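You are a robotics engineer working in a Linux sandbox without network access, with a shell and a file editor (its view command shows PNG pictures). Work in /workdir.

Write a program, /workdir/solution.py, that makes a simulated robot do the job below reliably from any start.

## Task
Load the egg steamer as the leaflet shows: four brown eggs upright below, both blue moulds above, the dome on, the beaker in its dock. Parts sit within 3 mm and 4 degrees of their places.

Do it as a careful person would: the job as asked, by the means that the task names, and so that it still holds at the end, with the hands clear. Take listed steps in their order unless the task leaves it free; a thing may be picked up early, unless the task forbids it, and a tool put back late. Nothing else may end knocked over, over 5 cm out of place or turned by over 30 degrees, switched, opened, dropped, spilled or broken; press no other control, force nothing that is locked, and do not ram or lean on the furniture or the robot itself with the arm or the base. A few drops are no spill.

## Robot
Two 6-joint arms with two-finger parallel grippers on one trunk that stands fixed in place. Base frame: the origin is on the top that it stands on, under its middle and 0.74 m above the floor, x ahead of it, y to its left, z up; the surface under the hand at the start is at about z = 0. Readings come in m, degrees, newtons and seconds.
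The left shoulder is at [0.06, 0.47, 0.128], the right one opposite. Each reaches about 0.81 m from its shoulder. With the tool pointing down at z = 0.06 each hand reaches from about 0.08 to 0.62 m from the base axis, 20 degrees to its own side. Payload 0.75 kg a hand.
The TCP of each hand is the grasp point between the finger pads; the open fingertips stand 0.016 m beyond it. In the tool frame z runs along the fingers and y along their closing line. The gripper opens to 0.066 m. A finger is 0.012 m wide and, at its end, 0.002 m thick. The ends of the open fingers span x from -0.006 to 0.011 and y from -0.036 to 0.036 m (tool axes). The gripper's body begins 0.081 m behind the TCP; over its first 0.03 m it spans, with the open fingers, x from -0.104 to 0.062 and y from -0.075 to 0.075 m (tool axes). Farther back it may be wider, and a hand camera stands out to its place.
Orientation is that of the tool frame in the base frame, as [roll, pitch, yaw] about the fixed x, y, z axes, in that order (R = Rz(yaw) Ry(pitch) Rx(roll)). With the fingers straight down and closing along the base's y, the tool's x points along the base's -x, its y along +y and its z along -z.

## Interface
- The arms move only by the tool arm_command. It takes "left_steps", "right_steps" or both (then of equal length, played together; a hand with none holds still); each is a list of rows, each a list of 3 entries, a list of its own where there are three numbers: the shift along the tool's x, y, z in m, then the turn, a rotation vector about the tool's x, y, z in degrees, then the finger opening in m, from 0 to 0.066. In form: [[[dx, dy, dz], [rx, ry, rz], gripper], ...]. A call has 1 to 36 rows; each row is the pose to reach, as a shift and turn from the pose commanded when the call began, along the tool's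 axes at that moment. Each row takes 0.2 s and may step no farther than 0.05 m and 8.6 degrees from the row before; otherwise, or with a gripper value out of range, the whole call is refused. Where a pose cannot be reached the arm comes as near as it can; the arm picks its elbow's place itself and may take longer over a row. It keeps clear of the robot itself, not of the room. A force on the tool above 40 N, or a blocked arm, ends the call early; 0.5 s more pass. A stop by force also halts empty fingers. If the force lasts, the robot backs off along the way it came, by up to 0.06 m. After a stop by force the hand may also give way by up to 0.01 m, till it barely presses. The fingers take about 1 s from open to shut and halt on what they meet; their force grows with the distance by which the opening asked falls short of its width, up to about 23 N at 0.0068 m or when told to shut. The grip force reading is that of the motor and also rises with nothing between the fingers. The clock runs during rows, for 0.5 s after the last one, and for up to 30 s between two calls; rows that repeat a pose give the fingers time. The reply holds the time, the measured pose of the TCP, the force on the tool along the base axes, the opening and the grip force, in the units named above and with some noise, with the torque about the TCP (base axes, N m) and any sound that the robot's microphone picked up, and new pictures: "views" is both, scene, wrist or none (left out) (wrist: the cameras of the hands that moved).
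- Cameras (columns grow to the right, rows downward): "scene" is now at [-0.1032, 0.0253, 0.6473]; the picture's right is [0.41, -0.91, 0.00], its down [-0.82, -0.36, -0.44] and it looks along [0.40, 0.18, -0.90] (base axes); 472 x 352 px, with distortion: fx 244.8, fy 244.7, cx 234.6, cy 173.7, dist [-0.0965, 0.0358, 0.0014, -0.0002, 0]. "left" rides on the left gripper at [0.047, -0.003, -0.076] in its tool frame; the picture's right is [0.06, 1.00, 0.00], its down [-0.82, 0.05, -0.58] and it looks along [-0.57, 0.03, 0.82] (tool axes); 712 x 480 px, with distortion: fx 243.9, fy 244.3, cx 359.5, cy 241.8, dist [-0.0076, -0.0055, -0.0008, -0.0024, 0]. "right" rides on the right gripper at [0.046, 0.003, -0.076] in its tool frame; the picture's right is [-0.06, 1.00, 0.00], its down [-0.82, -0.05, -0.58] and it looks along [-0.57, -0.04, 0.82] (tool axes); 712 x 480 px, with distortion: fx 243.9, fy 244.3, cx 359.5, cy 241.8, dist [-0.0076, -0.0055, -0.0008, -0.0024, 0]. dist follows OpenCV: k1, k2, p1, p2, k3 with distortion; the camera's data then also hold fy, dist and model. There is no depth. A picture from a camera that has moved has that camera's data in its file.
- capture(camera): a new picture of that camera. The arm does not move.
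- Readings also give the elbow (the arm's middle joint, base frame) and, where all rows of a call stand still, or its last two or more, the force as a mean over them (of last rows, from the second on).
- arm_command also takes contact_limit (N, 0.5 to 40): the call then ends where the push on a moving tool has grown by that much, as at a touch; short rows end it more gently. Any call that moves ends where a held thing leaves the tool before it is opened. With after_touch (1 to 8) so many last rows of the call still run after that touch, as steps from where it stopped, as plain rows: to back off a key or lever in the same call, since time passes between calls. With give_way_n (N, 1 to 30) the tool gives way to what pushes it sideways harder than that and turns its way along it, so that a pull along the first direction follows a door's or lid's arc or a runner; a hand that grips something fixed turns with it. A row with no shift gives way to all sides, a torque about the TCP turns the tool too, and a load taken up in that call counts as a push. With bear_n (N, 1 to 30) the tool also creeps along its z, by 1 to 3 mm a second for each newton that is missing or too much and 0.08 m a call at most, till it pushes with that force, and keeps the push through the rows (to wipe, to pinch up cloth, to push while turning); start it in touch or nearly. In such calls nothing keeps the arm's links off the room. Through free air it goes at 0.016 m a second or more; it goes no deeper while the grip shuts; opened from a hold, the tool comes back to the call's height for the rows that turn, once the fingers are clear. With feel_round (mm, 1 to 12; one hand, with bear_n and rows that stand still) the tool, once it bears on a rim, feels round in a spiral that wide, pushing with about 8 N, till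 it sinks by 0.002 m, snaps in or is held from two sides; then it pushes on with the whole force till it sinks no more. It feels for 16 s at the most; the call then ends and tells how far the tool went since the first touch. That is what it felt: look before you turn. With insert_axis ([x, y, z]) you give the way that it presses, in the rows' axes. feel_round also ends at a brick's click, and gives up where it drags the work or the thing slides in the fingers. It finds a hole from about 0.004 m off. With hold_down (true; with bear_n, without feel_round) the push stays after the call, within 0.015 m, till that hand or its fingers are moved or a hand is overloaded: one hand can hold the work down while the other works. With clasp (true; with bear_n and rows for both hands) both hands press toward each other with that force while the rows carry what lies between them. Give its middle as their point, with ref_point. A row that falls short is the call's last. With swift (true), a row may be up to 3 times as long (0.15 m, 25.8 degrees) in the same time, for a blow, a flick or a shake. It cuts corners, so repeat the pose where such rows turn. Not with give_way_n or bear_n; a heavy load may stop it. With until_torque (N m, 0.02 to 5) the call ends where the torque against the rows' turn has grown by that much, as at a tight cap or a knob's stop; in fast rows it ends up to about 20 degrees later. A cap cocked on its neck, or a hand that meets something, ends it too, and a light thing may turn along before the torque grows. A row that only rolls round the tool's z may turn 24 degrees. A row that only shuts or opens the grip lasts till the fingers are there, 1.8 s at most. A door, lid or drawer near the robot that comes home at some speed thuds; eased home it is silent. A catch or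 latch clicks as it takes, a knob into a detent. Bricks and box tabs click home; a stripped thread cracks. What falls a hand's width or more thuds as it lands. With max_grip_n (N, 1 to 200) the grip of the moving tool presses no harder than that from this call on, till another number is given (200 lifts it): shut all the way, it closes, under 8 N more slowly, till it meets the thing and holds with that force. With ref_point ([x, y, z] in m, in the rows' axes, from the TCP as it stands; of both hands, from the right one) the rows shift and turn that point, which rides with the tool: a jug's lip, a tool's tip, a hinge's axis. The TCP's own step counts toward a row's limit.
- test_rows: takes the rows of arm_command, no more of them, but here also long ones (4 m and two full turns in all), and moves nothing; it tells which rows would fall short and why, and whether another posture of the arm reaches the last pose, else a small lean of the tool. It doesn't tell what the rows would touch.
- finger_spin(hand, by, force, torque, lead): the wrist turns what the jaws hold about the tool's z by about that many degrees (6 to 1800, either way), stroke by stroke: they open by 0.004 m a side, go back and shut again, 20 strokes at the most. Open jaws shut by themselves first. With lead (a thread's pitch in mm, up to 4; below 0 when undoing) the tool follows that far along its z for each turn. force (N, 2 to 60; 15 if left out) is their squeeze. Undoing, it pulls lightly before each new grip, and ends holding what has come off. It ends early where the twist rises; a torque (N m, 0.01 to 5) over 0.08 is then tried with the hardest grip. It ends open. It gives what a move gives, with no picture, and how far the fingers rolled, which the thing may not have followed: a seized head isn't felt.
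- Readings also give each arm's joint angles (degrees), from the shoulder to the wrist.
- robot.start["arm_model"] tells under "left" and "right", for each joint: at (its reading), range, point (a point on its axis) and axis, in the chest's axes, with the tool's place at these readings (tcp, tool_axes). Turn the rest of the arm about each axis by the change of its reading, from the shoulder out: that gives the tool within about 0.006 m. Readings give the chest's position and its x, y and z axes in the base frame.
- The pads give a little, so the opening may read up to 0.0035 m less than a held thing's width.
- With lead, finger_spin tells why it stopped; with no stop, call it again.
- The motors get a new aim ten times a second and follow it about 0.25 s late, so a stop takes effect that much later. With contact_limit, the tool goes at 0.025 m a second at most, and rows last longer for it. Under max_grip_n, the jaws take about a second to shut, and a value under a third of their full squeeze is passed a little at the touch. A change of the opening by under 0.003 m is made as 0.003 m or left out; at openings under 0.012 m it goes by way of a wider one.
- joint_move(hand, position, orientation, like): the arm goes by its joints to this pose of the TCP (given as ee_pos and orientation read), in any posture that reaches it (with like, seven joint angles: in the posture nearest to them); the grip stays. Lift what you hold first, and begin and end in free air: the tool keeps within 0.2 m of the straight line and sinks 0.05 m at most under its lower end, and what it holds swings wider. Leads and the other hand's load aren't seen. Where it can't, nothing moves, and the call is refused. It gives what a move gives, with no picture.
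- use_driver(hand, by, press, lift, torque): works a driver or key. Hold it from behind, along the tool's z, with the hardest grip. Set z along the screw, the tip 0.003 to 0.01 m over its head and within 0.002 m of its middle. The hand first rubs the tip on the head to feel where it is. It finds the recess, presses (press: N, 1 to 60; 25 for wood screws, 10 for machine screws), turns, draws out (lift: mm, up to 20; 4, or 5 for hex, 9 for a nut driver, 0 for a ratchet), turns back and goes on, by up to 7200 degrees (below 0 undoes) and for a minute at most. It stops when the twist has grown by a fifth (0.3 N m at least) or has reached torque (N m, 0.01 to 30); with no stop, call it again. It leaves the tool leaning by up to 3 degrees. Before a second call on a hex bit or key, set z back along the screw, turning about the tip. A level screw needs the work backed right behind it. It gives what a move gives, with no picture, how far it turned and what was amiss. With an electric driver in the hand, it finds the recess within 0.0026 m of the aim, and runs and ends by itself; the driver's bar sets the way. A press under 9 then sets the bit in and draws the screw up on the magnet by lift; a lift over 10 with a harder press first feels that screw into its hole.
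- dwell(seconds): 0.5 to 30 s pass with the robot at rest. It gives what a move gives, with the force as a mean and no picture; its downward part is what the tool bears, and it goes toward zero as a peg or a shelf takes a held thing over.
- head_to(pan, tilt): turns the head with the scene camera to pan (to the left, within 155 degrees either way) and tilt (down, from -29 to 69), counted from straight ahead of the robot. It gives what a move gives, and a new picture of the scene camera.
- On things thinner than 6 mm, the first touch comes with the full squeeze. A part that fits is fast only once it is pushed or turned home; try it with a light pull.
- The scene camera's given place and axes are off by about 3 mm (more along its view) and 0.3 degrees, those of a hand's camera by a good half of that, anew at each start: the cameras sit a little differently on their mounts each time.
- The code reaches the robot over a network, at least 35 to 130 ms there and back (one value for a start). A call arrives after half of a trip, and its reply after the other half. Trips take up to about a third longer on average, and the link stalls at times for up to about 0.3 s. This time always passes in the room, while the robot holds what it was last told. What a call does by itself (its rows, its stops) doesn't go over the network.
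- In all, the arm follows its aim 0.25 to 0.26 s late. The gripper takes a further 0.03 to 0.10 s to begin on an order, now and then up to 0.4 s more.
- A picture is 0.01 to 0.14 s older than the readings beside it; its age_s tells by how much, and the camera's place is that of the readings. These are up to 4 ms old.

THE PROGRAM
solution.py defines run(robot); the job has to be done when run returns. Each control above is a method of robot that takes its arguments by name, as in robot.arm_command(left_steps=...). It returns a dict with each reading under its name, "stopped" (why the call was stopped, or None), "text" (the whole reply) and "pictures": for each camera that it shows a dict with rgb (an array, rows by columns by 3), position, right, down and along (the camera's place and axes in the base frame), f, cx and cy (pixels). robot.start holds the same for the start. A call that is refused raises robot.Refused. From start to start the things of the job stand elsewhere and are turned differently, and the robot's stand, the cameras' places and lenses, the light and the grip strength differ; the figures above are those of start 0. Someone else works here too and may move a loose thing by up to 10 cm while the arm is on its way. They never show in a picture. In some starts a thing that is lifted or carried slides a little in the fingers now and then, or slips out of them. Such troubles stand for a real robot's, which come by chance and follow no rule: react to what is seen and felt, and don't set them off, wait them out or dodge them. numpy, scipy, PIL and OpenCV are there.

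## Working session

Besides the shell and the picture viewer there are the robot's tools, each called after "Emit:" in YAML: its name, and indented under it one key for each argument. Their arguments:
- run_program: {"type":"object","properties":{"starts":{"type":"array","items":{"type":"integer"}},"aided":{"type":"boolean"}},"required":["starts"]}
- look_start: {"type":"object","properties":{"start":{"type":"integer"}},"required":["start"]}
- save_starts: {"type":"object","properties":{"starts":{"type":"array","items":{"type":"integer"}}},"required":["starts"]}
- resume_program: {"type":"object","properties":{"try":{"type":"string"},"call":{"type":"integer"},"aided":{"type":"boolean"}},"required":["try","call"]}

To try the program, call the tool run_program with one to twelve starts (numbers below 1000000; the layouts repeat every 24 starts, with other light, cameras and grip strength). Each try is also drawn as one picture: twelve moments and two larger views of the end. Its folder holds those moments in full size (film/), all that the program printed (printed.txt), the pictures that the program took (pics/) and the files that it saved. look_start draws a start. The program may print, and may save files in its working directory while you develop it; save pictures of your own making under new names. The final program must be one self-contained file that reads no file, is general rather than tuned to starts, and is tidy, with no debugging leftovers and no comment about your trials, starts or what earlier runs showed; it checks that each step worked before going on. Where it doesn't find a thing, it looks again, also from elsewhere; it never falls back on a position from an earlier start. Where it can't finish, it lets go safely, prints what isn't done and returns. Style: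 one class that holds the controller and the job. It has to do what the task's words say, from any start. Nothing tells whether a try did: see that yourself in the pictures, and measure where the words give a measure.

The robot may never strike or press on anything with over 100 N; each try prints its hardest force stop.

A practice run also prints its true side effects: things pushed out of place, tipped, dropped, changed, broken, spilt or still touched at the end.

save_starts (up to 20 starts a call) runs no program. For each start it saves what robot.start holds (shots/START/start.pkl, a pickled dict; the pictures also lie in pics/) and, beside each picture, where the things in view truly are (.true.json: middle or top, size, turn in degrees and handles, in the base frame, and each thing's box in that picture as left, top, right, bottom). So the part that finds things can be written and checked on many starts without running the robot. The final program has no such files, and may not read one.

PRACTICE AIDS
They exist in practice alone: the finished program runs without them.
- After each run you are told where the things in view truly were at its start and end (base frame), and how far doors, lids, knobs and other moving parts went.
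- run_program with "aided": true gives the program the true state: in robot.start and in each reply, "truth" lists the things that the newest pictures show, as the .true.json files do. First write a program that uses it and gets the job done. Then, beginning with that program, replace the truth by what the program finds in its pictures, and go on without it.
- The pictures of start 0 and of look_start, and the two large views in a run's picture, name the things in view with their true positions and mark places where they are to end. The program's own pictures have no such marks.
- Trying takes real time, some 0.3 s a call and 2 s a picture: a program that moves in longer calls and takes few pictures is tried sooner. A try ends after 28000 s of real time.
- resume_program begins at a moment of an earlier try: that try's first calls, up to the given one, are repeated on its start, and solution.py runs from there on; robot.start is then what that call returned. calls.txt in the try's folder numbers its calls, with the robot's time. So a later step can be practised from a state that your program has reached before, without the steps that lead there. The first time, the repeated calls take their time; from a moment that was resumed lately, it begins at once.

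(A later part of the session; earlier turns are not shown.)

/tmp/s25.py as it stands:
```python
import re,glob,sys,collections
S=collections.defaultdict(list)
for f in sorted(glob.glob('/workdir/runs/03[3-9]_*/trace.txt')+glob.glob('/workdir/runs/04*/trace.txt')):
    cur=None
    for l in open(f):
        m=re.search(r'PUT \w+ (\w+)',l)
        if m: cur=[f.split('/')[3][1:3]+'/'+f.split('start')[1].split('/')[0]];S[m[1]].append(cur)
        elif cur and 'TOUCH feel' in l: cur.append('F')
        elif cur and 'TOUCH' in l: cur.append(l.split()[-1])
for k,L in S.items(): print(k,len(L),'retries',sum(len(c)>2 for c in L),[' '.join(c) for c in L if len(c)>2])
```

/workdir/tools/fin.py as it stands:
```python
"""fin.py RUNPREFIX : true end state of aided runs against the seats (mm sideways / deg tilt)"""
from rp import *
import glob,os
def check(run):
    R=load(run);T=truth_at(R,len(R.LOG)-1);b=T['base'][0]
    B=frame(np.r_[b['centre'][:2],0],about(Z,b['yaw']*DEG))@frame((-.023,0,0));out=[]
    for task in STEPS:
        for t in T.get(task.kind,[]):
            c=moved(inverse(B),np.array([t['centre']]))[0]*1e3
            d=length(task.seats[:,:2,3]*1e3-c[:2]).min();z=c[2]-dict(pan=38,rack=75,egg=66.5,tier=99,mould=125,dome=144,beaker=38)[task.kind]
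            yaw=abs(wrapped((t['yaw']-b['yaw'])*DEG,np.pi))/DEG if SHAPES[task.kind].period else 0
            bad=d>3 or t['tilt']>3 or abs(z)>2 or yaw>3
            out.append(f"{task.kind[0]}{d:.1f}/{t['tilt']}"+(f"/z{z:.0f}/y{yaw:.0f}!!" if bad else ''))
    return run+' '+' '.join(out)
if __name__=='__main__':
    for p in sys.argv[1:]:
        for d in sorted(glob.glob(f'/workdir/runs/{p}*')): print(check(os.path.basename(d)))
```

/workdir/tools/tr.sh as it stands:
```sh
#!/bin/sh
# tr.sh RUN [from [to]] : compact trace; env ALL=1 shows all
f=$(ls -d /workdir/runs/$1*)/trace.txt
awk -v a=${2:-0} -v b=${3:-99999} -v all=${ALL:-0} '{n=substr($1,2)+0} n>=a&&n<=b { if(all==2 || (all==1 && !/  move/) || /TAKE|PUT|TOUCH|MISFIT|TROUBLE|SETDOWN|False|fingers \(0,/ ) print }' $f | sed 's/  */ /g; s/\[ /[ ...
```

Emit:
run_program:
  starts: [35,38,41,44,46,48,49,50,51,52,53,54]
  aided: true

```text
start 35: the program ran to its end; ended at 502 s after 324 calls; force stops 0; side effects: none; picture: runs/033_start35/film.png
truly, at the start (base frame, m): egg steamer base middle [0.391, 0.229, 0.031], turned -86.0 degrees; water pan middle [0.272, 0.435, 0.01], turned -93.0 degrees; egg rack middle [0.42, 0.44, 0.025], turned -90.0 degrees; brown egg middle [0.243, 0.252, 0.028], turned 115.0 degrees; brown egg middle [0.116, 0.073, 0.028], turned 52.0 degrees; brown egg middle [0.243, -0.01, 0.031], turned -87.0 degrees; brown egg middle [0.203, -0.104, 0.028], turned 5.0 degrees; upper tier middle [0.43, 0.03, 0.045], turned -90.0 degrees; blue egg bite mould middle [0.124, 0.356, 0.015], turned 118.0 degrees; blue egg bite mould middle [0.138, 0.253, 0.015], turned -44.0 degrees; steamer dome middle [0.335, 0.616, 0.034], turned -146.0 degrees; water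 beaker middle [0.223, 0.174, 0.03], turned -23.0 degrees; waffle iron base middle [0.382, -0.49, 0.045], turned -90.0 degrees; leaflet middle [0.619, -0.46, 0.133], turned -90.0 degrees; upper waffle plate middle [0.44, -0.305, 0.023], turned -90.0 degrees; lower waffle plate middle [0.305, -0.305, 0.006], turned -90.0 degrees
truly, at the end (base frame, m): egg steamer base middle [0.391, 0.229, 0.031], turned -86.0 degrees; water pan middle [0.389, 0.252, 0.038], turned -86.0 degrees; egg rack middle [0.39, 0.251, 0.075], turned -86.0 degrees; brown egg middle [0.358, 0.283, 0.066], turned 139.0 degrees; brown egg middle [0.422, 0.219, 0.066], turned 94.0 degrees; brown egg middle [0.362, 0.215, 0.067], turned 76.0 degrees; upper tier middle [0.39, 0.251, 0.099], turned -86.0 degrees; blue egg bite mould middle [0.388, 0.288, 0.125], turned 117.0 degrees; blue egg bite mould middle [0.393, 0.215, 0.125], turned -17.0 degrees; steamer dome middle [0.39, 0.25, 0.144], turned 94.0 degrees; water beaker middle [0.396, 0.149, 0.038], turned -66.0 degrees; clamp knob middle [0.21, -0.4, 0.011], turned -90.0 degrees; waffle iron base middle [0.382, -0.49, 0.045], turned -90.0 degrees; pin cap middle [0.205, -0.34, 0.009], turned -90.0 degrees; drip tray middle [0.267, -0.64, 0.01], turned -90.0 degrees; lower waffle plate middle [0.305, -0.305, 0.006], turned -90.0 degrees
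Trouble: the mould doesn't sit well
Trouble: the mould doesn't sit well
The steamer is loaded.
cpu 62.443372898 calls 325 pictures 117

start 38: the program ran to its end; ended at 407 s after 268 calls; force stops 0; side effects: none; picture: runs/033_start38/film.png
truly, at the start (base frame, m): egg steamer base middle [0.379, 0.23, 0.031], turned -93.0 degrees; water pan middle [0.259, 0.434, 0.01], turned -103.0 degrees; egg rack middle [0.416, 0.444, 0.025], turned -88.0 degrees; brown egg middle [0.128, 0.307, 0.028], turned -29.0 degrees; brown egg middle [0.165, 0.126, 0.028], turned 6.0 degrees; brown egg middle [0.259, 0.252, 0.028], turned 95.0 degrees; brown egg middle [0.079, 0.106, 0.028], turned 23.0 degrees; upper tier middle [0.409, 0.03, 0.045], turned -92.0 degrees; blue egg bite mould middle [0.23, 0.315, 0.015], turned -90.0 degrees; blue egg bite mould middle [0.194, -0.1, 0.015], turned 8.0 degrees; steamer dome middle [0.295, 0.623, 0.034], turned 89.0 degrees; water beaker middle [0.235, 0.163, 0.03], turned -97.0 degrees; waffle iron base middle [0.382, -0.49, 0.045], turned -90.0 degrees; leaflet middle [0.619, -0.46, 0.133], turned -90.0 degrees; upper waffle plate middle [0.44, -0.305, 0.023], turned -90.0 degrees; lower waffle plate middle [0.305, -0.305, 0.006], turned -90.0 degrees
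truly, at the end (base frame, m): egg steamer base middle [0.379, 0.23, 0.031], turned -93.0 degrees; egg rack middle [0.381, 0.251, 0.075], turned -93.0 degrees; brown egg middle [0.409, 0.216, 0.066], turned -3.0 degrees; brown egg middle [0.349, 0.219, 0.067], turned 113.0 degrees; brown egg middle [0.352, 0.287, 0.066], turned 87.0 degrees; upper tier middle [0.381, 0.251, 0.099], turned -93.0 degrees; blue egg bite mould middle [0.379, 0.216, 0.125], turned -108.0 degrees; blue egg bite mould middle [0.382, 0.287, 0.125], turned 27.0 degrees; steamer dome middle [0.381, 0.251, 0.144], turned 88.0 degrees; water beaker middle [0.375, 0.15, 0.038], turned -115.0 degrees; clamp knob middle [0.21, -0.4, 0.011], turned -90.0 degrees; waffle iron base middle [0.382, -0.49, 0.045], turned -90.0 degrees; pin cap middle [0.205, -0.34, 0.009], turned -90.0 degrees; drip tray middle [0.267, -0.64, 0.01], turned -90.0 degrees; lower waffle plate middle [0.305, -0.305, 0.006], turned -90.0 degrees; lamp cap middle [0.205, -0.28, 0.008], turned -90.0 degrees
The steamer is loaded.
cpu 57.216454704 calls 269 pictures 95

start 41: the program ran to its end; ended at 440 s after 268 calls; force stops 0; side effects: none; picture: runs/033_start41/film.png
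truly, at the start (base frame, m): egg steamer base middle [0.375, 0.237, 0.031], turned -94.0 degrees; water pan middle [0.239, 0.434, 0.01], turned -80.0 degrees; egg rack middle [0.424, 0.441, 0.025], turned -87.0 degrees; brown egg middle [0.11, 0.151, 0.028], turned -105.0 degrees; brown egg middle [0.312, 0.067, 0.031], turned -95.0 degrees; brown egg middle [0.072, 0.073, 0.028], turned 43.0 degrees; brown egg middle [0.038, 0.15, 0.028], turned -116.0 degrees; upper tier middle [0.467, 0.016, 0.045], turned -103.0 degrees; blue egg bite mould middle [0.115, 0.325, 0.015], turned 110.0 degrees; blue egg bite mould middle [0.096, 0.246, 0.015], turned 16.0 degrees; steamer dome middle [0.266, 0.601, 0.034], turned -7.0 degrees; water beaker middle [0.249, 0.194, 0.03], turned 80.0 degrees; wooden egg holder middle [0.275, 0.036, 0.01], turned -95.0 degrees; waffle iron top middle [0.344, -0.14, 0.012], turned -90.0 degrees; leaflet middle [0.606, 0.328, 0.133], turned -90.0 degrees; lamp cap middle [0.205, -0.28, 0.008], turned -90.0 degrees
truly, at the end (base frame, m): egg steamer base middle [0.375, 0.237, 0.031], turned -94.0 degrees; water pan middle [0.377, 0.261, 0.038], turned -94.0 degrees; egg rack middle [0.377, 0.259, 0.075], turned -94.0 degrees; brown egg middle [0.405, 0.223, 0.066], turned -94.0 degrees; brown egg middle [0.345, 0.227, 0.067], turned 137.0 degrees; brown egg middle [0.349, 0.295, 0.066], turned -49.0 degrees; upper tier middle [0.377, 0.259, 0.099], turned -94.0 degrees; blue egg bite mould middle [0.374, 0.223, 0.125], turned 129.0 degrees; blue egg bite mould middle [0.38, 0.294, 0.125], turned 27.0 degrees; steamer dome middle [0.378, 0.258, 0.144], turned -94.0 degrees; water beaker middle [0.369, 0.157, 0.038], turned 83.0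 degrees; clamp knob middle [0.21, -0.4, 0.011], turned -90.0 degrees; waffle iron base middle [0.382, -0.49, 0.045], turned -90.0 degrees; pin cap middle [0.205, -0.34, 0.009], turned -90.0 degrees; drip tray middle [0.267, -0.64, 0.01], turned -90.0 degrees; lower waffle plate middle [0.305, -0.305, 0.006], turned -90.0 degrees
Trouble: the rack isn't where it was
The steamer is loaded.
cpu 58.552548931000004 calls 269 pictures 97

start 44: the program ran to its end; ended at 406 s after 266 calls; force stops 0; side effects: none; picture: runs/033_start44/film.png
truly, at the start (base frame, m): egg steamer base middle [0.349, 0.243, 0.031], turned -83.0 degrees; water pan middle [0.24, 0.452, 0.01], turned -82.0 degrees; egg rack middle [0.424, 0.459, 0.025], turned -87.0 degrees; brown egg middle [0.232, 0.058, 0.031], turned -79.0 degrees; brown egg middle [0.051, 0.188, 0.028], turned -51.0 degrees; brown egg middle [0.092, 0.053, 0.028], turned 73.0 degrees; brown egg middle [0.312, 0.004, 0.031], turned -79.0 degrees; upper tier middle [0.438, 0.014, 0.045], turned -87.0 degrees; blue egg bite mould middle [0.15, 0.223, 0.015], turned -82.0 degrees; blue egg bite mould middle [0.118, 0.324, 0.015], turned -50.0 degrees; steamer dome middle [0.268, 0.619, 0.034], turned 8.0 degrees; water beaker middle [0.169, 0.155, 0.03], turned 16.0 degrees; waffle iron base middle [0.382, -0.49, 0.045], turned -90.0 degrees; leaflet middle [0.619, -0.46, 0.133], turned -90.0 degrees; upper waffle plate middle [0.44, -0.305, 0.023], turned -90.0 degrees; lower waffle plate middle [0.305, -0.305, 0.006], turned -90.0 degrees
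truly, at the end (base frame, m): egg steamer base middle [0.349, 0.243, 0.031], turned -83.0 degrees; egg rack middle [0.347, 0.264, 0.075], turned -83.0 degrees; brown egg middle [0.381, 0.234, 0.066], turned 4.0 degrees; brown egg middle [0.313, 0.294, 0.066], turned 141.0 degrees; brown egg middle [0.321, 0.227, 0.066], turned -15.0 degrees; upper tier middle [0.347, 0.265, 0.099], turned -83.0 degrees; blue egg bite mould middle [0.351, 0.229, 0.125], turned -52.0 degrees; blue egg bite mould middle [0.342, 0.3, 0.125], turned -19.0 degrees; steamer dome middle [0.347, 0.265, 0.144], turned -83.0 degrees; water beaker middle [0.36, 0.163, 0.038], turned 18.0 degrees; clamp knob middle [0.21, -0.4, 0.011], turned -90.0 degrees; waffle iron base middle [0.382, -0.49, 0.045], turned -90.0 degrees; pin cap middle [0.205, -0.34, 0.009], turned -90.0 degrees; drip tray middle [0.267, -0.64, 0.01], turned -90.0 degrees; lower waffle plate middle [0.305, -0.305, 0.006], turned -90.0 degrees; lamp cap middle [0.205, -0.28, 0.008], turned -90.0 degrees
The steamer is loaded.
cpu 57.051617512 calls 267 pictures 97

start 46: the program ran to its end; ended at 427 s after 259 calls; force stops 0; side effects: none; picture: runs/033_start46/film.png
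truly, at the start (base frame, m): egg steamer base middle [0.379, 0.193, 0.031], turned -7.0 degrees; water pan middle [0.235, 0.373, 0.01], turned -96.0 degrees; egg rack middle [0.409, 0.383, 0.025], turned -94.0 degrees; brown egg middle [0.172, -0.138, 0.028], turned -91.0 degrees; brown egg middle [0.291, 0.005, 0.031], turned -87.0 degrees; brown egg middle [0.227, -0.066, 0.031], turned -87.0 degrees; brown egg middle [0.295, -0.063, 0.031], turned -87.0 degrees; upper tier middle [0.411, -0.041, 0.045], turned -93.0 degrees; blue egg bite mould middle [0.123, 0.002, 0.015], turned -8.0 degrees; blue egg bite mould middle [0.147, 0.089, 0.015], turned -125.0 degrees; steamer dome middle [0.279, 0.555, 0.034], turned -81.0 degrees; water beaker middle [0.16, 0.214, 0.03], turned -87.0 degrees; wooden egg holder middle [0.259, -0.03, 0.01], turned -87.0 degrees; waffle iron top middle [0.344, -0.19, 0.012], turned -90.0 degrees; lower waffle plate middle [0.305, -0.355, 0.006], turned -90.0 degrees; lamp cap middle [0.205, -0.33, 0.008], turned -90.0 degrees
truly, at the end (base frame, m): egg steamer base middle [0.379, 0.193, 0.031], turned -7.0 degrees; egg rack middle [0.357, 0.196, 0.075], turned 173.0 degrees; brown egg middle [0.394, 0.222, 0.067], turned -103.0 degrees; brown egg middle [0.387, 0.162, 0.066], turned -74.0 degrees; brown egg middle [0.327, 0.23, 0.066], turned -73.0 degrees; brown egg middle [0.32, 0.17, 0.066], turned -141.0 degrees; upper tier middle [0.357, 0.195, 0.099], turned -7.0 degrees; blue egg bite mould middle [0.392, 0.192, 0.125], turned 30.0 degrees; blue egg bite mould middle [0.321, 0.2, 0.125], turned -93.0 degrees; steamer dome middle [0.358, 0.195, 0.144], turned 173.0 degrees; water beaker middle [0.458, 0.183, 0.038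], turned -178.0 degrees; clamp knob middle [0.21, -0.45, 0.011], turned -90.0 degrees; pin cap middle [0.205, -0.39, 0.009], turned -90.0 degrees; waffle iron base middle [0.382, -0.54, 0.045], turned -90.0 degrees; lower waffle plate middle [0.305, -0.355, 0.006], turned -90.0 degrees; lamp cap middle [0.205, -0.33, 0.008], turned -90.0 degrees
The steamer is loaded.
cpu 56.37352545 calls 260 pictures 95

start 48: the program ran to its end; ended at 463 s after 282 calls; force stops 0; side effects: none; picture: runs/033_start48/film.png
truly, at the start (base frame, m): egg steamer base middle [0.367, 0.244, 0.031], turned -92.0 degrees; water pan middle [0.265, 0.435, 0.01], turned -90.0 degrees; egg rack middle [0.506, 0.58, 0.025], turned -165.0 degrees; brown egg middle [0.096, 0.021, 0.028], turned 125.0 degrees; brown egg middle [0.107, 0.098, 0.028], turned -41.0 degrees; brown egg middle [0.153, -0.089, 0.028], turned 26.0 degrees; brown egg middle [0.299, 0.011, 0.031], turned -90.0 degrees; upper tier middle [0.419, 0.047, 0.045], turned -86.0 degrees; blue egg bite mould middle [0.24, 0.165, 0.015], turned 22.0 degrees; blue egg bite mould middle [0.167, 0.287, 0.015], turned -49.0 degrees; steamer dome middle [0.266, 0.608, 0.034], turned 87.0 degrees; water beaker middle [0.128, 0.204, 0.03], turned 128.0 degrees; waffle iron base middle [0.382, -0.49, 0.045], turned -90.0 degrees; leaflet middle [0.619, -0.46, 0.133], turned -90.0 degrees; upper waffle plate middle [0.44, -0.305, 0.023], turned -90.0 degrees; lower waffle plate middle [0.305, -0.305, 0.006], turned -90.0 degrees
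truly, at the end (base frame, m): egg steamer base middle [0.367, 0.244, 0.031], turned -92.0 degrees; water pan middle [0.369, 0.268, 0.038], turned -92.0 degrees; egg rack middle [0.367, 0.268, 0.075], turned 88.0 degrees; brown egg middle [0.336, 0.235, 0.067], turned -124.0 degrees; brown egg middle [0.338, 0.303, 0.066], turned 19.0 degrees; brown egg middle [0.396, 0.232, 0.066], turned 66.0 degrees; upper tier middle [0.369, 0.266, 0.099], turned -92.0 degrees; blue egg bite mould middle [0.37, 0.302, 0.125], turned 71.0 degrees; blue egg bite mould middle [0.367, 0.231, 0.125], turned -51.0 degrees; steamer dome middle [0.369, 0.265, 0.144], turned 88.0 degrees; water beaker middle [0.364, 0.164, 0.038], turned 120.0 degrees; clamp knob middle [0.21, -0.4, 0.011], turned -90.0 degrees; waffle iron base middle [0.382, -0.49, 0.045], turned -90.0 degrees; pin cap middle [0.205, -0.34, 0.009], turned -90.0 degrees; lower waffle plate middle [0.305, -0.305, 0.006], turned -90.0 degrees; drip tray middle [0.267, -0.64, 0.01], turned -90.0 degrees
Trouble: the rack isn't where it was
The steamer is loaded.
cpu 66.767755053 calls 283 pictures 104

start 49: the program ran to its end; ended at 460 s after 287 calls; force stops 0; side effects: none; picture: runs/033_start49/film.png
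truly, at the start (base frame, m): egg steamer base middle [0.383, 0.24, 0.031], turned -81.0 degrees; water pan middle [0.242, 0.437, 0.01], turned -90.0 degrees; egg rack middle [0.428, 0.455, 0.025], turned -89.0 degrees; brown egg middle [0.162, 0.128, 0.028], turned -5.0 degrees; brown egg middle [0.284, 0.037, 0.031], turned -96.0 degrees; brown egg middle [0.209, -0.024, 0.031], turned -96.0 degrees; brown egg middle [0.106, 0.195, 0.028], turned -160.0 degrees; upper tier middle [0.428, 0.01, 0.045], turned -87.0 degrees; blue egg bite mould middle [0.223, 0.304, 0.015], turned 164.0 degrees; blue egg bite mould middle [0.11, 0.315, 0.015], turned 89.0 degrees; steamer dome middle [0.241, 0.602, 0.034], turned 6.0 degrees; water beaker middle [0.255, 0.171, 0.03], turned 167.0 degrees; wooden egg holder middle [0.247, 0.007, 0.01], turned -96.0 degrees; waffle iron top middle [0.344, -0.14, 0.012], turned -90.0 degrees; lamp cap middle [0.205, -0.28, 0.008], turned -90.0 degrees; leaflet middle [0.612, 0.283, 0.133], turned -91.0 degrees
truly, at the end (base frame, m): egg steamer base middle [0.383, 0.24, 0.031], turned -81.0 degrees; water pan middle [0.38, 0.261, 0.038], turned -81.0 degrees; egg rack middle [0.381, 0.262, 0.075], turned -81.0 degrees; brown egg middle [0.415, 0.233, 0.066], turned 34.0 degrees; brown egg middle [0.356, 0.224, 0.067], turned -8.0 degrees; brown egg middle [0.346, 0.291, 0.066], turned -105.0 degrees; upper tier middle [0.381, 0.262, 0.099], turned -81.0 degrees; blue egg bite mould middle [0.375, 0.297, 0.125], turned 165.0 degrees; blue egg bite mould middle [0.386, 0.227, 0.125], turned 122.0 degrees; steamer dome middle [0.381, 0.261, 0.144], turned -81.0 degrees; water beaker middle [0.396, 0.16, 0.038], turned 146.0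 degrees; clamp knob middle [0.21, -0.4, 0.011], turned -90.0 degrees; waffle iron base middle [0.382, -0.49, 0.045], turned -90.0 degrees; pin cap middle [0.205, -0.34, 0.009], turned -90.0 degrees; drip tray middle [0.267, -0.64, 0.01], turned -90.0 degrees; lower waffle plate middle [0.305, -0.305, 0.006], turned -90.0 degrees
Trouble: the base isn't found
Trouble: the left arm was stopped: stopped in row 4 (left hand): the held thing left the tool; the commanded pose is now the measured one
The steamer is loaded.
cpu 74.54888251000001 calls 288 pictures 108

start 50: the program ran to its end; ended at 534 s after 336 calls; force stops 0; side effects: none; picture: runs/033_start50/film.png
truly, at the start (base frame, m): egg steamer base middle [0.386, 0.137, 0.031], turned -91.0 degrees; water pan middle [0.273, 0.353, 0.01], turned -3.0 degrees; egg rack middle [0.427, 0.36, 0.025], turned -91.0 degrees; brown egg middle [0.1, 0.067, 0.028], turned -97.0 degrees; brown egg middle [0.134, -0.088, 0.028], turned 177.0 degrees; brown egg middle [0.135, -0.161, 0.028], turned -17.0 degrees; brown egg middle [0.299, -0.089, 0.031], turned -90.0 degrees; upper tier middle [0.411, -0.072, 0.045], turned -88.0 degrees; blue egg bite mould middle [0.25, 0.198, 0.015], turned 119.0 degrees; blue egg bite mould middle [0.095, 0.153, 0.015], turned -98.0 degrees; steamer dome middle [0.387, 0.519, 0.034], turned 0.0 degrees; water beaker middle [0.166, 0.09, 0.03], turned 120.0 degrees; wooden egg holder middle [0.265, -0.055, 0.01], turned -90.0 degrees; waffle iron top middle [0.344, -0.24, 0.012], turned -90.0 degrees; leaflet middle [0.616, 0.143, 0.133], turned -91.0 degrees; lamp cap middle [0.205, -0.38, 0.008], turned -90.0 degrees
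truly, at the end (base frame, m): egg steamer base middle [0.386, 0.137, 0.031], turned -91.0 degrees; egg rack middle [0.387, 0.159, 0.075], turned -92.0 degrees; brown egg middle [0.358, 0.194, 0.066], turned -137.0 degrees; brown egg middle [0.356, 0.126, 0.067], turned 60.0 degrees; upper tier middle [0.387, 0.159, 0.099], turned -91.0 degrees; blue egg bite mould middle [0.388, 0.195, 0.125], turned 110.0 degrees; blue egg bite mould middle [0.387, 0.122, 0.125], turned -61.0 degrees; steamer dome middle [0.388, 0.159, 0.144], turned -91.0 degrees; water beaker middle [0.384, 0.057, 0.038], turned 120.0 degrees; clamp knob middle [0.21, -0.5, 0.011], turned -90.0 degrees; pin cap middle [0.205, -0.44, 0.009], turned -90.0 degrees; lamp cap middle [0.205, -0.38, 0.008], turned -90.0 degrees; lower waffle plate middle [0.305, -0.405, 0.006], turned -90.0 degrees; waffle iron base middle [0.382, -0.59, 0.045], turned -90.0 degrees; upper waffle plate middle [0.44, -0.405, 0.023], turned -90.0 degrees; waffle iron top middle [0.344, -0.24, 0.012], turned -90.0 degrees
Trouble: the egg doesn't sit well
Trouble: the egg doesn't sit well
Trouble: the egg doesn't sit well
The steamer is loaded.
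cpu 67.764710963 calls 337 pictures 125

start 51: the program ran to its end; ended at 585 s after 400 calls; force stops 0; side effects: none; picture: runs/033_start51/film.png
truly, at the start (base frame, m): egg steamer base middle [0.39, 0.128, 0.031], turned -94.0 degrees; water pan middle [0.253, 0.327, 0.01], turned -91.0 degrees; egg rack middle [0.413, 0.327, 0.025], turned -97.0 degrees; brown egg middle [0.159, 0.103, 0.028], turned -129.0 degrees; brown egg middle [0.125, -0.093, 0.028], turned -163.0 degrees; brown egg middle [0.106, -0.008, 0.028], turned 42.0 degrees; brown egg middle [0.212, -0.177, 0.028], turned 129.0 degrees; upper tier middle [0.415, -0.08, 0.045], turned -87.0 degrees; blue egg bite mould middle [0.219, 0.209, 0.015], turned -5.0 degrees; blue egg bite mould middle [0.233, 0.111, 0.015], turned -96.0 degrees; steamer dome middle [0.426, 0.514, 0.034], turned -19.0 degrees; water beaker middle [0.132, 0.292, 0.03], turned 96.0 degrees; wooden egg holder middle [0.265, -0.055, 0.01], turned -90.0 degrees; waffle iron top middle [0.344, -0.24, 0.012], turned -90.0 degrees; leaflet middle [0.612, 0.106, 0.133], turned -90.0 degrees; lamp cap middle [0.205, -0.38, 0.008], turned -90.0 degrees
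truly, at the end (base frame, m): egg steamer base middle [0.39, 0.128, 0.031], turned -94.0 degrees; egg rack middle [0.391, 0.151, 0.075], turned -94.0 degrees; brown egg middle [0.363, 0.187, 0.066], turned -94.0 degrees; brown egg middle [0.358, 0.119, 0.066], turned 176.0 degrees; upper tier middle [0.392, 0.149, 0.099], turned -94.0 degrees; blue egg bite mould middle [0.393, 0.185, 0.125], turned -1.0 degrees; blue egg bite mould middle [0.389, 0.114, 0.125], turned -106.0 degrees; steamer dome middle [0.391, 0.149, 0.144], turned -93.0 degrees; water beaker middle [0.384, 0.048, 0.038], turned 47.0 degrees; clamp knob middle [0.21, -0.5, 0.011], turned -90.0 degrees; pin cap middle [0.205, -0.44, 0.009], turned -90.0 degrees; lower waffle plate middle [0.305, -0.405, 0.006], turned -90.0 degrees; lamp cap middle [0.205, -0.38, 0.008], turned -90.0 degrees; waffle iron base middle [0.382, -0.59, 0.045], turned -90.0 degrees; upper waffle plate middle [0.44, -0.405, 0.023], turned -90.0 degrees; waffle iron top middle [0.344, -0.24, 0.012], turned -90.0 degrees
Trouble: the egg doesn't sit well
Trouble: the egg doesn't sit well
Trouble: the egg doesn't sit well
Trouble: the mould doesn't sit well
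The steamer is loaded.
cpu 82.047486184 calls 401 pictures 142

start 52: the program ran to its end; ended at 427 s after 273 calls; force stops 0; side effects: none; picture: runs/033_start52/film.png
truly, at the start (base frame, m): egg steamer base middle [0.371, 0.125, 0.031], turned -89.0 degrees; water pan middle [0.11, 0.278, 0.01], turned 151.0 degrees; egg rack middle [0.418, 0.312, 0.025], turned -179.0 degrees; brown egg middle [0.116, 0.151, 0.028], turned -32.0 degrees; brown egg middle [0.122, 0.06, 0.028], turned -37.0 degrees; brown egg middle [0.25, 0.263, 0.028], turned 13.0 degrees; brown egg middle [0.309, -0.091, 0.031], turned -86.0 degrees; upper tier middle [0.43, -0.07, 0.045], turned -90.0 degrees; blue egg bite mould middle [0.247, 0.347, 0.015], turned 84.0 degrees; blue egg bite mould middle [0.198, 0.121, 0.015], turned -69.0 degrees; steamer dome middle [0.279, 0.513, 0.034], turned -99.0 degrees; water beaker middle [0.143, -0.103, 0.03], turned 2.0 degrees; upper waffle plate middle [0.44, -0.405, 0.023], turned -90.0 degrees; waffle iron base middle [0.382, -0.59, 0.045], turned -90.0 degrees; lower waffle plate middle [0.305, -0.405, 0.006], turned -90.0 degrees; leaflet middle [0.619, -0.56, 0.133], turned -90.0 degrees
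truly, at the end (base frame, m): egg steamer base middle [0.371, 0.125, 0.031], turned -89.0 degrees; egg rack middle [0.37, 0.147, 0.075], turned 91.0 degrees; brown egg middle [0.34, 0.181, 0.067], turned 14.0 degrees; brown egg middle [0.341, 0.113, 0.067], turned -30.0 degrees; upper tier middle [0.372, 0.148, 0.099], turned -89.0 degrees; blue egg bite mould middle [0.371, 0.184, 0.125], turned 62.0 degrees; blue egg bite mould middle [0.372, 0.112, 0.125], turned -45.0 degrees; steamer dome middle [0.372, 0.147, 0.144], turned -89.0 degrees; water beaker middle [0.372, 0.045, 0.038], turned 1.0 degrees; clamp knob middle [0.21, -0.5, 0.011], turned -90.0 degrees; pin cap middle [0.205, -0.44, 0.009], turned -90.0 degrees; lower waffle plate middle [0.305, -0.405, 0.006], turned -90.0 degrees; lamp cap middle [0.205, -0.38, 0.008], turned -90.0 degrees; waffle iron base middle [0.382, -0.59, 0.045], turned -90.0 degrees; upper waffle plate middle [0.44, -0.405, 0.023], turned -90.0 degrees; waffle iron top middle [0.344, -0.24, 0.012], turned -90.0 degrees
The steamer is loaded.
cpu 60.510704583 calls 274 pictures 98

start 53: the program ran to its end; ended at 609 s after 402 calls; force stops 0; side effects: none; picture: runs/033_start53/film.png
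truly, at the start (base frame, m): egg steamer base middle [0.349, 0.238, 0.031], turned -88.0 degrees; water pan middle [0.254, 0.446, 0.01], turned 72.0 degrees; egg rack middle [0.419, 0.447, 0.025], turned -90.0 degrees; brown egg middle [0.223, 0.183, 0.028], turned -158.0 degrees; brown egg middle [0.149, -0.049, 0.028], turned -29.0 degrees; brown egg middle [0.231, 0.011, 0.031], turned -90.0 degrees; brown egg middle [0.299, 0.011, 0.031], turned -90.0 degrees; upper tier middle [0.546, 0.046, 0.045], turned -84.0 degrees; blue egg bite mould middle [0.103, 0.261, 0.015], turned 178.0 degrees; blue egg bite mould middle [0.213, 0.264, 0.015], turned -14.0 degrees; steamer dome middle [0.295, 0.61, 0.034], turned 4.0 degrees; water beaker middle [0.151, 0.072, 0.03], turned 164.0 degrees; waffle iron base middle [0.382, -0.49, 0.045], turned -90.0 degrees; leaflet middle [0.619, -0.46, 0.133], turned -90.0 degrees; upper waffle plate middle [0.44, -0.305, 0.023], turned -90.0 degrees; lower waffle plate middle [0.305, -0.305, 0.006], turned -90.0 degrees
truly, at the end (base frame, m): egg steamer base middle [0.349, 0.238, 0.031], turned -88.0 degrees; water pan middle [0.349, 0.262, 0.038], turned 92.0 degrees; egg rack middle [0.348, 0.26, 0.075], turned -88.0 degrees; brown egg middle [0.38, 0.228, 0.066], turned -156.0 degrees; brown egg middle [0.317, 0.292, 0.066], turned 4.0 degrees; brown egg middle [0.32, 0.225, 0.067], turned -14.0 degrees; upper tier middle [0.349, 0.26, 0.099], turned -88.0 degrees; blue egg bite mould middle [0.351, 0.224, 0.125], turned -156.0 degrees; blue egg bite mould middle [0.347, 0.296, 0.125], turned -36.0 degrees; steamer dome middle [0.349, 0.259, 0.144], turned -88.0 degrees; water beaker middle [0.353, 0.158, 0.038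], turned 158.0 degrees; clamp knob middle [0.21, -0.4, 0.011], turned -90.0 degrees; waffle iron base middle [0.382, -0.49, 0.045], turned -90.0 degrees; pin cap middle [0.205, -0.34, 0.009], turned -90.0 degrees; drip tray middle [0.267, -0.64, 0.01], turned -90.0 degrees; lower waffle plate middle [0.305, -0.305, 0.006], turned -90.0 degrees
Trouble: the tier doesn't go in
Trouble: the tier doesn't go in
The steamer is loaded.
cpu 69.583013563 calls 403 pictures 143

start 54: the program ran to its end; ended at 432 s after 273 calls; force stops 0; side effects: none; picture: runs/033_start54/film.png
truly, at the start (base frame, m): egg steamer base middle [0.355, 0.152, 0.031], turned -90.0 degrees; water pan middle [0.192, 0.33, 0.01], turned -84.0 degrees; egg rack middle [0.404, 0.348, 0.025], turned -87.0 degrees; brown egg middle [0.046, -0.098, 0.028], turned 109.0 degrees; brown egg middle [0.286, -0.007, 0.031], turned -94.0 degrees; brown egg middle [0.118, -0.018, 0.028], turned 14.0 degrees; brown egg middle [0.281, -0.075, 0.031], turned -94.0 degrees; upper tier middle [0.433, -0.087, 0.045], turned -92.0 degrees; blue egg bite mould middle [0.138, 0.182, 0.015], turned 46.0 degrees; blue egg bite mould middle [0.221, 0.152, 0.015], turned -162.0 degrees; steamer dome middle [0.35, 0.506, 0.034], turned 89.0 degrees; water beaker middle [0.238, 0.073, 0.03], turned 81.0 degrees; wooden egg holder middle [0.25, -0.038, 0.01], turned -94.0 degrees; waffle iron top middle [0.344, -0.24, 0.012], turned -90.0 degrees; leaflet middle [0.616, 0.145, 0.133], turned -91.0 degrees; lamp cap middle [0.205, -0.38, 0.008], turned -90.0 degrees
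truly, at the end (base frame, m): egg steamer base middle [0.355, 0.152, 0.031], turned -90.0 degrees; water pan middle [0.355, 0.175, 0.038], turned -90.0 degrees; egg rack middle [0.357, 0.175, 0.075], turned -90.0 degrees; brown egg middle [0.386, 0.14, 0.067], turned -74.0 degrees; brown egg middle [0.327, 0.209, 0.066], turned 46.0 degrees; brown egg middle [0.326, 0.141, 0.067], turned -27.0 degrees; upper tier middle [0.357, 0.174, 0.099], turned -91.0 degrees; blue egg bite mould middle [0.357, 0.138, 0.125], turned 68.0 degrees; blue egg bite mould middle [0.357, 0.21, 0.125], turned 173.0 degrees; steamer dome middle [0.357, 0.174, 0.144], turned 89.0 degrees; water beaker middle [0.355, 0.071, 0.038], turned 44.0 degrees; clamp knob middle [0.21, -0.5, 0.011], turned -90.0 degrees; pin cap middle [0.205, -0.44, 0.009], turned -90.0 degrees; lower waffle plate middle [0.305, -0.405, 0.006], turned -90.0 degrees; lamp cap middle [0.205, -0.38, 0.008], turned -90.0 degrees; waffle iron base middle [0.382, -0.59, 0.045], turned -90.0 degrees
The steamer is loaded.
cpu 56.182022042 calls 274 pictures 97
```

```bash
cd /workdir; python tools/fin.py 033; sed -i 's#02\[14567\]_\*/trace.txt.)+glob.glob(./workdir/runs/03\*/#03[3-9]_*/trace.txt'"'"')+glob.glob('"'"'/workdir/runs/04*/#' /tmp/s25.py; python /tmp/s25.py; grep -h "LEAD False" runs/033*/trace.txt | wc -l
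```

```text
033_start35 p0.4/0 r1.1/0 e1.2/0 e0.9/0 e1.2/0 e1.4/0 t1.1/0 m1.5/0 m1.1/0 d2.0/0 b0.7/0
033_start38 p2.0/0 r2.1/0 e1.4/2 e1.7/1 e1.5/0 e1.6/1 t2.1/0 m1.2/0 m1.9/0 d2.1/0 b0.5/0
033_start41 p1.1/0 r1.0/0 e1.3/1 e1.3/0 e1.0/2 e0.8/0 t1.0/0 m1.0/0 m2.1/0 d2.4/0 b0.6/0
033_start44 p1.4/0 r2.0/0 e2.1/1 e1.2/0 e1.5/0 e1.9/1 t1.2/0 m1.2/0 m1.6/0 d1.2/0 b1.2/0
033_start46 p1.2/0 r0.9/0 e1.2/1 e0.7/1 e1.0/1 e0.7/1 t1.2/0 m0.6/0 m0.6/0 d2.0/0 b1.0/0
033_start48 p1.6/0 r1.3/0 e1.5/0 e1.1/1 e0.6/2 e1.4/0 t1.6/0 m0.5/0 m1.3/0 d2.3/0 b0.6/0
033_start49 p1.8/0 r1.8/0 e1.7/1 e1.1/2 e1.0/0 e1.6/0 t1.8/0 m1.0/0 m1.8/0 d2.3/0 b0.6/0
033_start50 p2.1/0 r1.2/0 e1.1/1 e0.6/0 e1.8/1 e1.7/5/z-0/y0!! t1.2/0 m2.3/0 m1.4/0 d1.9/0 b0.8/0
033_start51 p1.2/0 r0.6/0 e1.5/2 e1.3/0 e1.1/0 e0.9/2 t2.0/0 m1.0/0 m2.2/0 d2.0/0 b0.6/0
033_start52 p0.4/0 r1.2/0 e0.5/0 e0.5/0 e0.6/0 e0.5/1 t1.4/0 m0.8/0 m1.0/0 d1.7/0 b0.7/0
033_start53 p1.3/0 r1.0/0 e1.9/4/z-0/y0!! e1.1/1 e1.0/0 e0.6/3 t1.3/0 m1.0/0 m1.8/0 d2.1/0 b1.3/0
033_start54 p0.0/0 r2.0/0 e1.0/0 e1.4/0 e2.0/1 e2.2/1 t2.2/0 m2.2/0 m2.2/0 d2.2/0 b0.4/0
pan 12 retries 0 []
rack 12 retries 0 []
egg 54 retries 4 ['33/48 -0.3 1.4', '33/51 1.1 0.6', '33/51 1.9 1.1', '33/54 3.5 2.2']
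tier 14 retries 4 ['33/51 5.2 0.4', '33/53 4.0 3.7 8.8 8.8 4.9 4.5 8.3 20.4', '33/53 8.6 9.6 3.6 10.2 9.6 10.2 9.1 20.9', '33/53 7.9 3.5 1.4']
mould 27 retries 0 []
dome 12 retries 0 []
beaker 12 retries 2 ['33/35 18.3 16.2 14.8 -0.5', '33/44 17.7 1.3']
0
```

```bash
cd /workdir; n=$(grep -m1 "CHOOSE tier" runs/033_start53/trace.txt | sed 's/^\[\([0-9]*\).*/\1/'); ALL=1 C=165 tools/tr.sh 033_start53 $n $((n+62)) | grep -v "see l base None $"
```

```text
[148 t241] CHOOSE tier left 1.25 cpu 0.0
[150 t245] VOTE tier 96 -> 96 [134. -23.] False
[150 t245] see l tier True n308 m0.83 s7 [0.7 3.5 2.1 -0.2 0.1 0.3] | true [546. 46. 45.] tilt 0 est-true [2.9 0.9 -0.5]
[152 t247] see l tier True n297 m0.81 s2 [0.4 0.5 0.7 -0.2 0.1 0.1] | true [546. 46. 45.] tilt 0 est-true [2.5 1.1 -0.5]
[152 t247] TAKE left tier [548.5 47.1 0.] joints [-41.2 43.2 56.6 1.4 50.2 -2.8] lean 30
[154 t250] fingers (0, 200) gap 0.0127 30.8
[156 t252] see l tier* True n180 m0.67 s2 [0.5 1.3 0.5 -0.1 0.2 0.] | true [544. 47. 72.] tilt 0 est-true [3.1 0.2 0.9]
[156 t252] PUT left tier 0 0.0 0 effort 0.36 joints [-33.1 -14.2 129. -7.9 35.9 14.6]
[158 t258] see l rack True n24 m0.97 s20 [-2.3 1.4 3.4 0.9 0.3 0.4] | true [348. 260. 75.] tilt 0 est-true [2.2 1. 0.1]
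[158 t258] see l tier* True n177 m0.67 s1 [0.3 0.4 0.3 0.1 -0.1 -0.1] | true [397. 419. 134.] tilt 0 est-true [3.4 3.7 -0.7]
[158 t258] see l base True n86 m0.06 s3 n88 m0.73 s4 [-5.3 3.7 -0.9 0. 0.6 0.2] 
[160 t262] see l tier* True n179 m0.73 s0 [0.1 0.1 0.2 -0.1 0.1 0.] | true [349. 264. 119.] tilt 0 est-true [4. 0.7 0.5]
[162 t267] LEAD True | true [350. 261. 102.] tilt 2 est-true [3.9 0.9 0.4]
[163 t268] TOUCH 4.0
[164 t268] see l tier* True n179 m0.70 s2 [0.9 1.5 0.1 1.1 -0.6 -0.] | true [350. 261. 100.] tilt 1 est-true [3.5 1.7 0.5]
[164 t268] MISFIT tier* [3.6 1.6 1. 0.2] [-3.5 0.2 1.6 1. -0.1] | true [350. 261. 100.] tilt 1 est-true [3.5 1.7 0.5]
[166 t270] see l tier* True n179 m0.72 s0 [0.1 0.2 0.1 0.2 -0.1 0.] | true [351. 266. 118.] tilt 0 est-true [4. 0.4 0.5]
[169 t277] LEAD True | true [350. 260. 102.] tilt 2 est-true [3.5 1.9 0.2]
[170 t278] TOUCH 3.7
[171 t278] see l tier* True n181 m0.72 s2 [0.9 1.2 0. 1. -0.7 0.1] | true [349. 262. 100.] tilt 1 est-true [3.9 1. -0.]
[171 t278] MISFIT tier* [3.3 1.1 0.6 0.3] [-3.2 0.5 1.1 0.6 -0.2] | true [349. 262. 100.] tilt 1 est-true [3.9 1. -0.]
[173 t280] see l tier* True n181 m0.72 s0 [-0.2 -0.1 0. -0. 0.1 0.] | true [349. 265. 118.] tilt 0 est-true [3.6 0.7 0.8]
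[176 t286] LEAD True | true [355. 262. 105.] tilt 1 est-true [3. 1.7 0.5]
[177 t288] TOUCH 8.8
[178 t288] see l tier* True n180 m0.69 s1 [0.4 -0.7 0. -0.6 -0.3 0.1] | true [353. 262. 105.] tilt 1 est-true [4.4 1.6 0.5]
[178 t288] MISFIT tier* [5.4 6.6 1.6 0.5] [-3.1 -5.8 6.6 -1.6 0.3] | true [353. 262. 105.] tilt 1 est-true [4.4 1.6 0.5]
[180 t289] see l tier* True n180 m0.70 s0 [0. -0.1 0. -0.1 -0. 0.] | true [351. 261. 105.] tilt 2 est-true [4.5 1.5 0.1]
[181 t291] TOUCH 8.8
[182 t291] see l tier* True n179 m0.69 s0 [0.3 -0.1 0. -0.1 -0.3 0.1] | true [355. 260. 105.] tilt 1 est-true [3.8 1.5 0.2]
[182 t291] MISFIT tier* [7.7 6.3 1.1 0.2] [-5. -6.7 6.3 -1.1 -0.] | true [355. 260. 105.] tilt 1 est-true [3.8 1.5 0.2]
[184 t292] see l tier* True n179 m0.71 s0 [0. 0. 0. 0. -0.1 0.] | true [350. 264. 118.] tilt 0 est-true [4.4 1.3 0.5]
[186 t298] LEAD True | true [349. 260. 99.] tilt 1 est-true [3.3 2.1 3.5]
[187 t299] TOUCH 4.9
[188 t299] see l tier* True n192 m0.71 s22 n192 m0.71 s0 [0.5 0.5 -2.6 0.5 -0.5 0.] | true [349. 260. 99.] tilt 0 est-true [3.9 1.7 -0.1]
[188 t299] MISFIT tier* [4.6 0. 0.3 0.2] [-4.4 -0.1 0. -0.2 -0.2] | true [349. 260. 99.] tilt 0 est-true [3.9 1.7 -0.1]
[190 t301] see l tier* True n192 m0.72 s0 [-0. -0. -0. -0. 0.1 0.] | true [349. 264. 119.] tilt 0 est-true [4.2 1.1 0.3]
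[192 t307] LEAD True | true [350. 260. 102.] tilt 2 est-true [4.5 1.2 -0.]
[193 t308] TOUCH 4.5
[194 t308] see l tier* True n193 m0.72 s4 [1.3 2.2 0.1 1.7 -0.9 0.1] | true [350. 260. 101.] tilt 2 est-true [3.8 1.8 -0.2]
[194 t308] MISFIT tier* [4.6 1.9 1.1 0.1] [-4.3 0. 1.9 1.1 -0.2] | true [350. 260. 101.] tilt 2 est-true [3.8 1.8 -0.2]
[196 t310] see l tier* True n193 m0.71 s0 [0.1 0.2 0. 0.2 -0.1 0.] | true [350. 265. 118.] tilt 0 est-true [4.6 1.2 0.7]
[198 t316] LEAD True | true [350. 261. 106.] tilt 2 est-true [3.1 0.9 0.]
[200 t318] TOUCH 8.3
[201 t318] see l tier* True n195 m0.70 s6 [2.5 0.5 0.1 0.4 -1.9 1.] | true [349. 262. 104.] tilt 1 est-true [3.5 2. 0.6]
[201 t318] MISFIT tier* [2.3 5.8 1.4 0.1] [-1.3 -0.1 5.8 -0.6 -1.3] | true [349. 262. 104.] tilt 1 est-true [3.5 2. 0.6]
[203 t320] see l tier* True n194 m0.72 s0 [-0. -0.1 0.1 -0.1 -0.1 0.] | true [348. 263. 117.] tilt 0 est-true [4.5 2.1 0.7]
[203 t320] TROUBLE the tier doesn't go in
[205 t322] SETDOWN left tier 10
[207 t327] see l tier* True n195 m0.70 s0 [-0.1 0.1 -0. 0.1 0.1 0.] | true [545. 46. 68.] tilt 0 est-true [4.2 1.3 -0.]
```

```bash
cd /workdir; cat /tmp/s24.py; python /tmp/s24.py 033_start53; python /tmp/s24.py 033_start50;  for s in 53 50 51; do echo == $s; grep -E "MISFIT egg |TROUBLE|PUT left egg|PUT right egg" runs/033_start$s/trace.txt | sed 's/  */ /g; s/\[ /[/g; s/ \]/]/g' | cut -c1-120; done
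```

```text
import sys; sys.path.insert(0,'/workdir/tools')
from rp import *
import glob,os
for run in [os.path.basename(d) for p in sys.argv[1:] for d in sorted(glob.glob(f'/workdir/runs/{p}*'))]:
    R=load(run);H={};mv={e['call']:e for e in R.EV if e['ev']=='move'}
    for c,(n,kw,r) in enumerate(R.LOG):
        tcp=np.array(r['left_ee_pos']) if 'left_ee_pos' in r else None
        for t in r.get('truth') or []:
            if 'brown' in t['name'] and .062<t['centre'][2]<.072:
                k=next((k for k in H if length(np.array(k)-t['centre'][:2])<.012),None) or tuple(t['centre'][:2])
                if k in H and abs(H[k]-t['tilt'])>=3:
                    st=kw.get('left_steps');g=mv.get(c) or [mv[i] for i in mv if i<c][-1];T=g['got']
                    print(run[1:3],run[9:],c,n[:3],st and (len(st),round(st[-1][2],4)),'tilt',H[k],'->',t['tilt'],'egg in tool',np.round(moved(inverse(T),np.array([t['centre']]))[0]*1e3),'lean',round(180-lean(T)/DEG),r.get('left_force'))
                H[k]=t['tilt']
33 50 91 arm (4, 0.0) tilt 0 -> 3 egg in tool [-2. -2.  7.] lean 1 [-0.4, -0.3, 5.7]
33 50 186 arm (4, 0.0) tilt 5 -> 2 egg in tool [ 0. -3.  8.] lean 1 [0.6, -0.5, 8.8]
== 53
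[61 t101] PUT left egg 3 0.0 0 effort 0.56 joints [-34. -0.9 121.4 -0.2 59.7 1.3]
[75 t129] MISFIT egg [0.2 0.1 2.2 0.] [-0. 0.9 -0.3 2.1 -0.2] | true [317. 294. 67.] tilt 2 est-true [1.6 -0.4 -1.4]
[84 t142] PUT left egg 0 0.0 0 effort 0.56 joints [-36.9 14.1 101.2 0.1 64.8 -2.]
[99 t166] MISFIT egg [0.2 0.4 1.8 0.] [-0.6 0.5 0.4 1.3 1.2] | true [380. 228. 67.] tilt 1 est-true [1.8 0.2 -0.6]
[108 t179] PUT left egg 2 0.0 0 effort 0.92 joints [-28.3 7.8 110.7 -0.5 61.7 -30.6]
[123 t205] MISFIT egg [0.7 0.4 1. 0.] [-0.8 -0.9 0.4 -0.8 0.7] | true [377. 296. 66.] tilt 0 est-true [2.2 -0.2 -0.]
[132 t217] PUT left egg 1 0.0 0 effort 1.1 joints [-42.8 6.7 112.3 -0.5 60.8 -45.2]
[147 t241] MISFIT egg [1. 0.3 1.6 0.] [-0.9 -0.9 0.3 -1.6 -0.1] | true [320. 225. 67.] tilt 0 est-true [1.9 -0.2 -0.7]
[203 t320] TROUBLE the tier doesn't go in
[271 t413] TROUBLE the tier doesn't go in
== 50
[61 t108] PUT left egg 0 0.0 0 effort 0.4 joints [-43.6 30.8 74.6 -0.6 74.5 2.]
[75 t131] MISFIT egg [0.4 0.2 3.2 0.] [0.2 1.3 -0.6 3. -1.1] | true [417. 124. 66.] tilt 0 est-true [0.3 2.9 -0.7]
[75 t131] TROUBLE the egg doesn't sit well
[84 t144] PUT left egg 0 0.0 0 effort 1.05 joints [-43.6 31.3 74.1 -0.6 75.1 1.8]
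[98 t161] MISFIT egg [0.3 0.1 1.5 0.] [-0.7 0.6 -0.1 1.1 1.] | true [416. 125. 67.] tilt 3 est-true [1. 2.3 -1.1]
[107 t177] PUT left egg 3 0.0 0 effort 0.75 joints [-42. 7.6 111.4 -1.6 49.1 4.1]
[121 t201] MISFIT egg [0.2 0.1 1.6 0.] [-0. 0.7 0.1 1.5 -0.4] | true [358. 194. 66.] tilt 1 est-true [-0.5 1.6 0.2]
[130 t217] PUT left egg 1 0.0 0 effort 1.78 joints [-56.1 13. 107. 22.3 43.9 -54.8]
[145 t242] MISFIT egg [0.6 0.3 2. 0.] [-0.1 -0.8 0.4 -1.8 -0.9] | true [356. 125. 67.] tilt 0 est-true [1.1 2.2 -0.4]
[156 t256] PUT left egg 2 0.0 0 effort 1.61 joints [-25.4 24.1 90.4 -29.3 70.8 107.]
[170 t280] MISFIT egg [1.2 0.1 3.3 0.] [-0.9 -1.2 -0.1 -0.6 3.2] | true [419. 192. 66.] tilt 5 est-true [-0.5 3.1 0.1]
[170 t280] TROUBLE the egg doesn't sit well
[179 t291] PUT left egg 2 0.0 0 effort 0.97 joints [-37.8 23. 87.9 0.4 69.6 -37.6]
[193 t308] MISFIT egg [0.7 0.2 3.5 0.] [-2. 1.3 -0.4 2. 2.9] | true [418. 192. 66.] tilt 2 est-true [-1. 2. -0.3]
[193 t308] TROUBLE the egg doesn't sit well
[202 t323] PUT left egg 2 0.0 0 effort 0.5 joints [-37.6 22.6 87.9 -0.1 69.8 -44.5]
[216 t341] MISFIT egg [0.5 0.6 2.1 0.] [0.5 -1.3 0.7 -1.7 -1.2] | true [418. 192. 67.] tilt 1 est-true [-0.3 2.5 -0.4]
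== 51
[65 t106] PUT left egg 3 0.0 0 effort 0.33 joints [-42.1 16. 98.1 0.1 65.7 -1.8]
[80 t129] MISFIT egg [0.1 0.1 0.4 0.] [-0.1 -0.1 -0.1 -0.1 0.4] | true [364. 186. 66.] tilt 0 est-true [4.1 6.8 -0.4]
[89 t142] PUT left egg 0 0.0 0 effort 0.8 joints [-43.9 33. 70.9 0.3 76.3 3.6]
[103 t164] MISFIT egg [0.5 0.2 3.8 0.] [-0.7 2.2 -0.6 3.7 1.1] | true [418. 115. 66.] tilt 2 est-true [5.2 6.3 -0.2]
[103 t164] TROUBLE the egg doesn't sit well
[112 t175] PUT left egg 0 0.0 0 effort 0.68 joints [-43.9 32.8 71. 0.1 76.1 -3.4]
[127 t192] MISFIT egg [0.4 0.6 3.4 0.] [-1.9 -0.1 -1.5 -0.8 3.3] | true [418. 115. 66.] tilt 2 est-true [4.9 6.5 -1.]
[127 t192] TROUBLE the egg doesn't sit well
[151 t230] PUT left egg 0 0.0 0 effort 0.8 joints [-43.7 32.4 71.9 -0.3 75.4 27.]
[167 t252] MISFIT egg [0.2 0. 1.2 0.] [0.5 0.1 -0. -0. -1.2] | true [418. 115. 67.] tilt 2 est-true [5.1 6.9 -0.4]
[177 t267] PUT left egg 1 0.0 0 effort 0.83 joints [-52.1 17.9 96.3 8.5 56.5 -46.2]
[192 t295] MISFIT egg [0.4 0.1 3.9 0.] [1. -1.3 -0.1 -2.4 -3.] | true [358. 119. 67.] tilt 2 est-true [5.4 5.5 -0.7]
[192 t295] TROUBLE the egg doesn't sit well
[201 t309] PUT left egg 2 0.0 0 effort 0.48 joints [-37.3 24.4 85. -0.3 70.3 -34.3]
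[216 t328] MISFIT egg [0.5 0.2 2.4 0.] [-0.6 0.5 0.2 2.1 1.1] | true [423. 183. 67.] tilt 2 est-true [4.3 6.5 -0.8]
[242 t365] PUT left egg 1 0.0 0 effort 0.91 joints [-48.7 24. 86. -0.3 69.7 -53.]
[256 t386] MISFIT egg [0.4 0.1 0.4 0.] [-0.2 0.3 -0.4 0.2 -0.3] | true [358. 119. 66.] tilt 1 est-true [5.2 5.5 -0.]
[306 t454] TROUBLE the mould doesn't sit well
```

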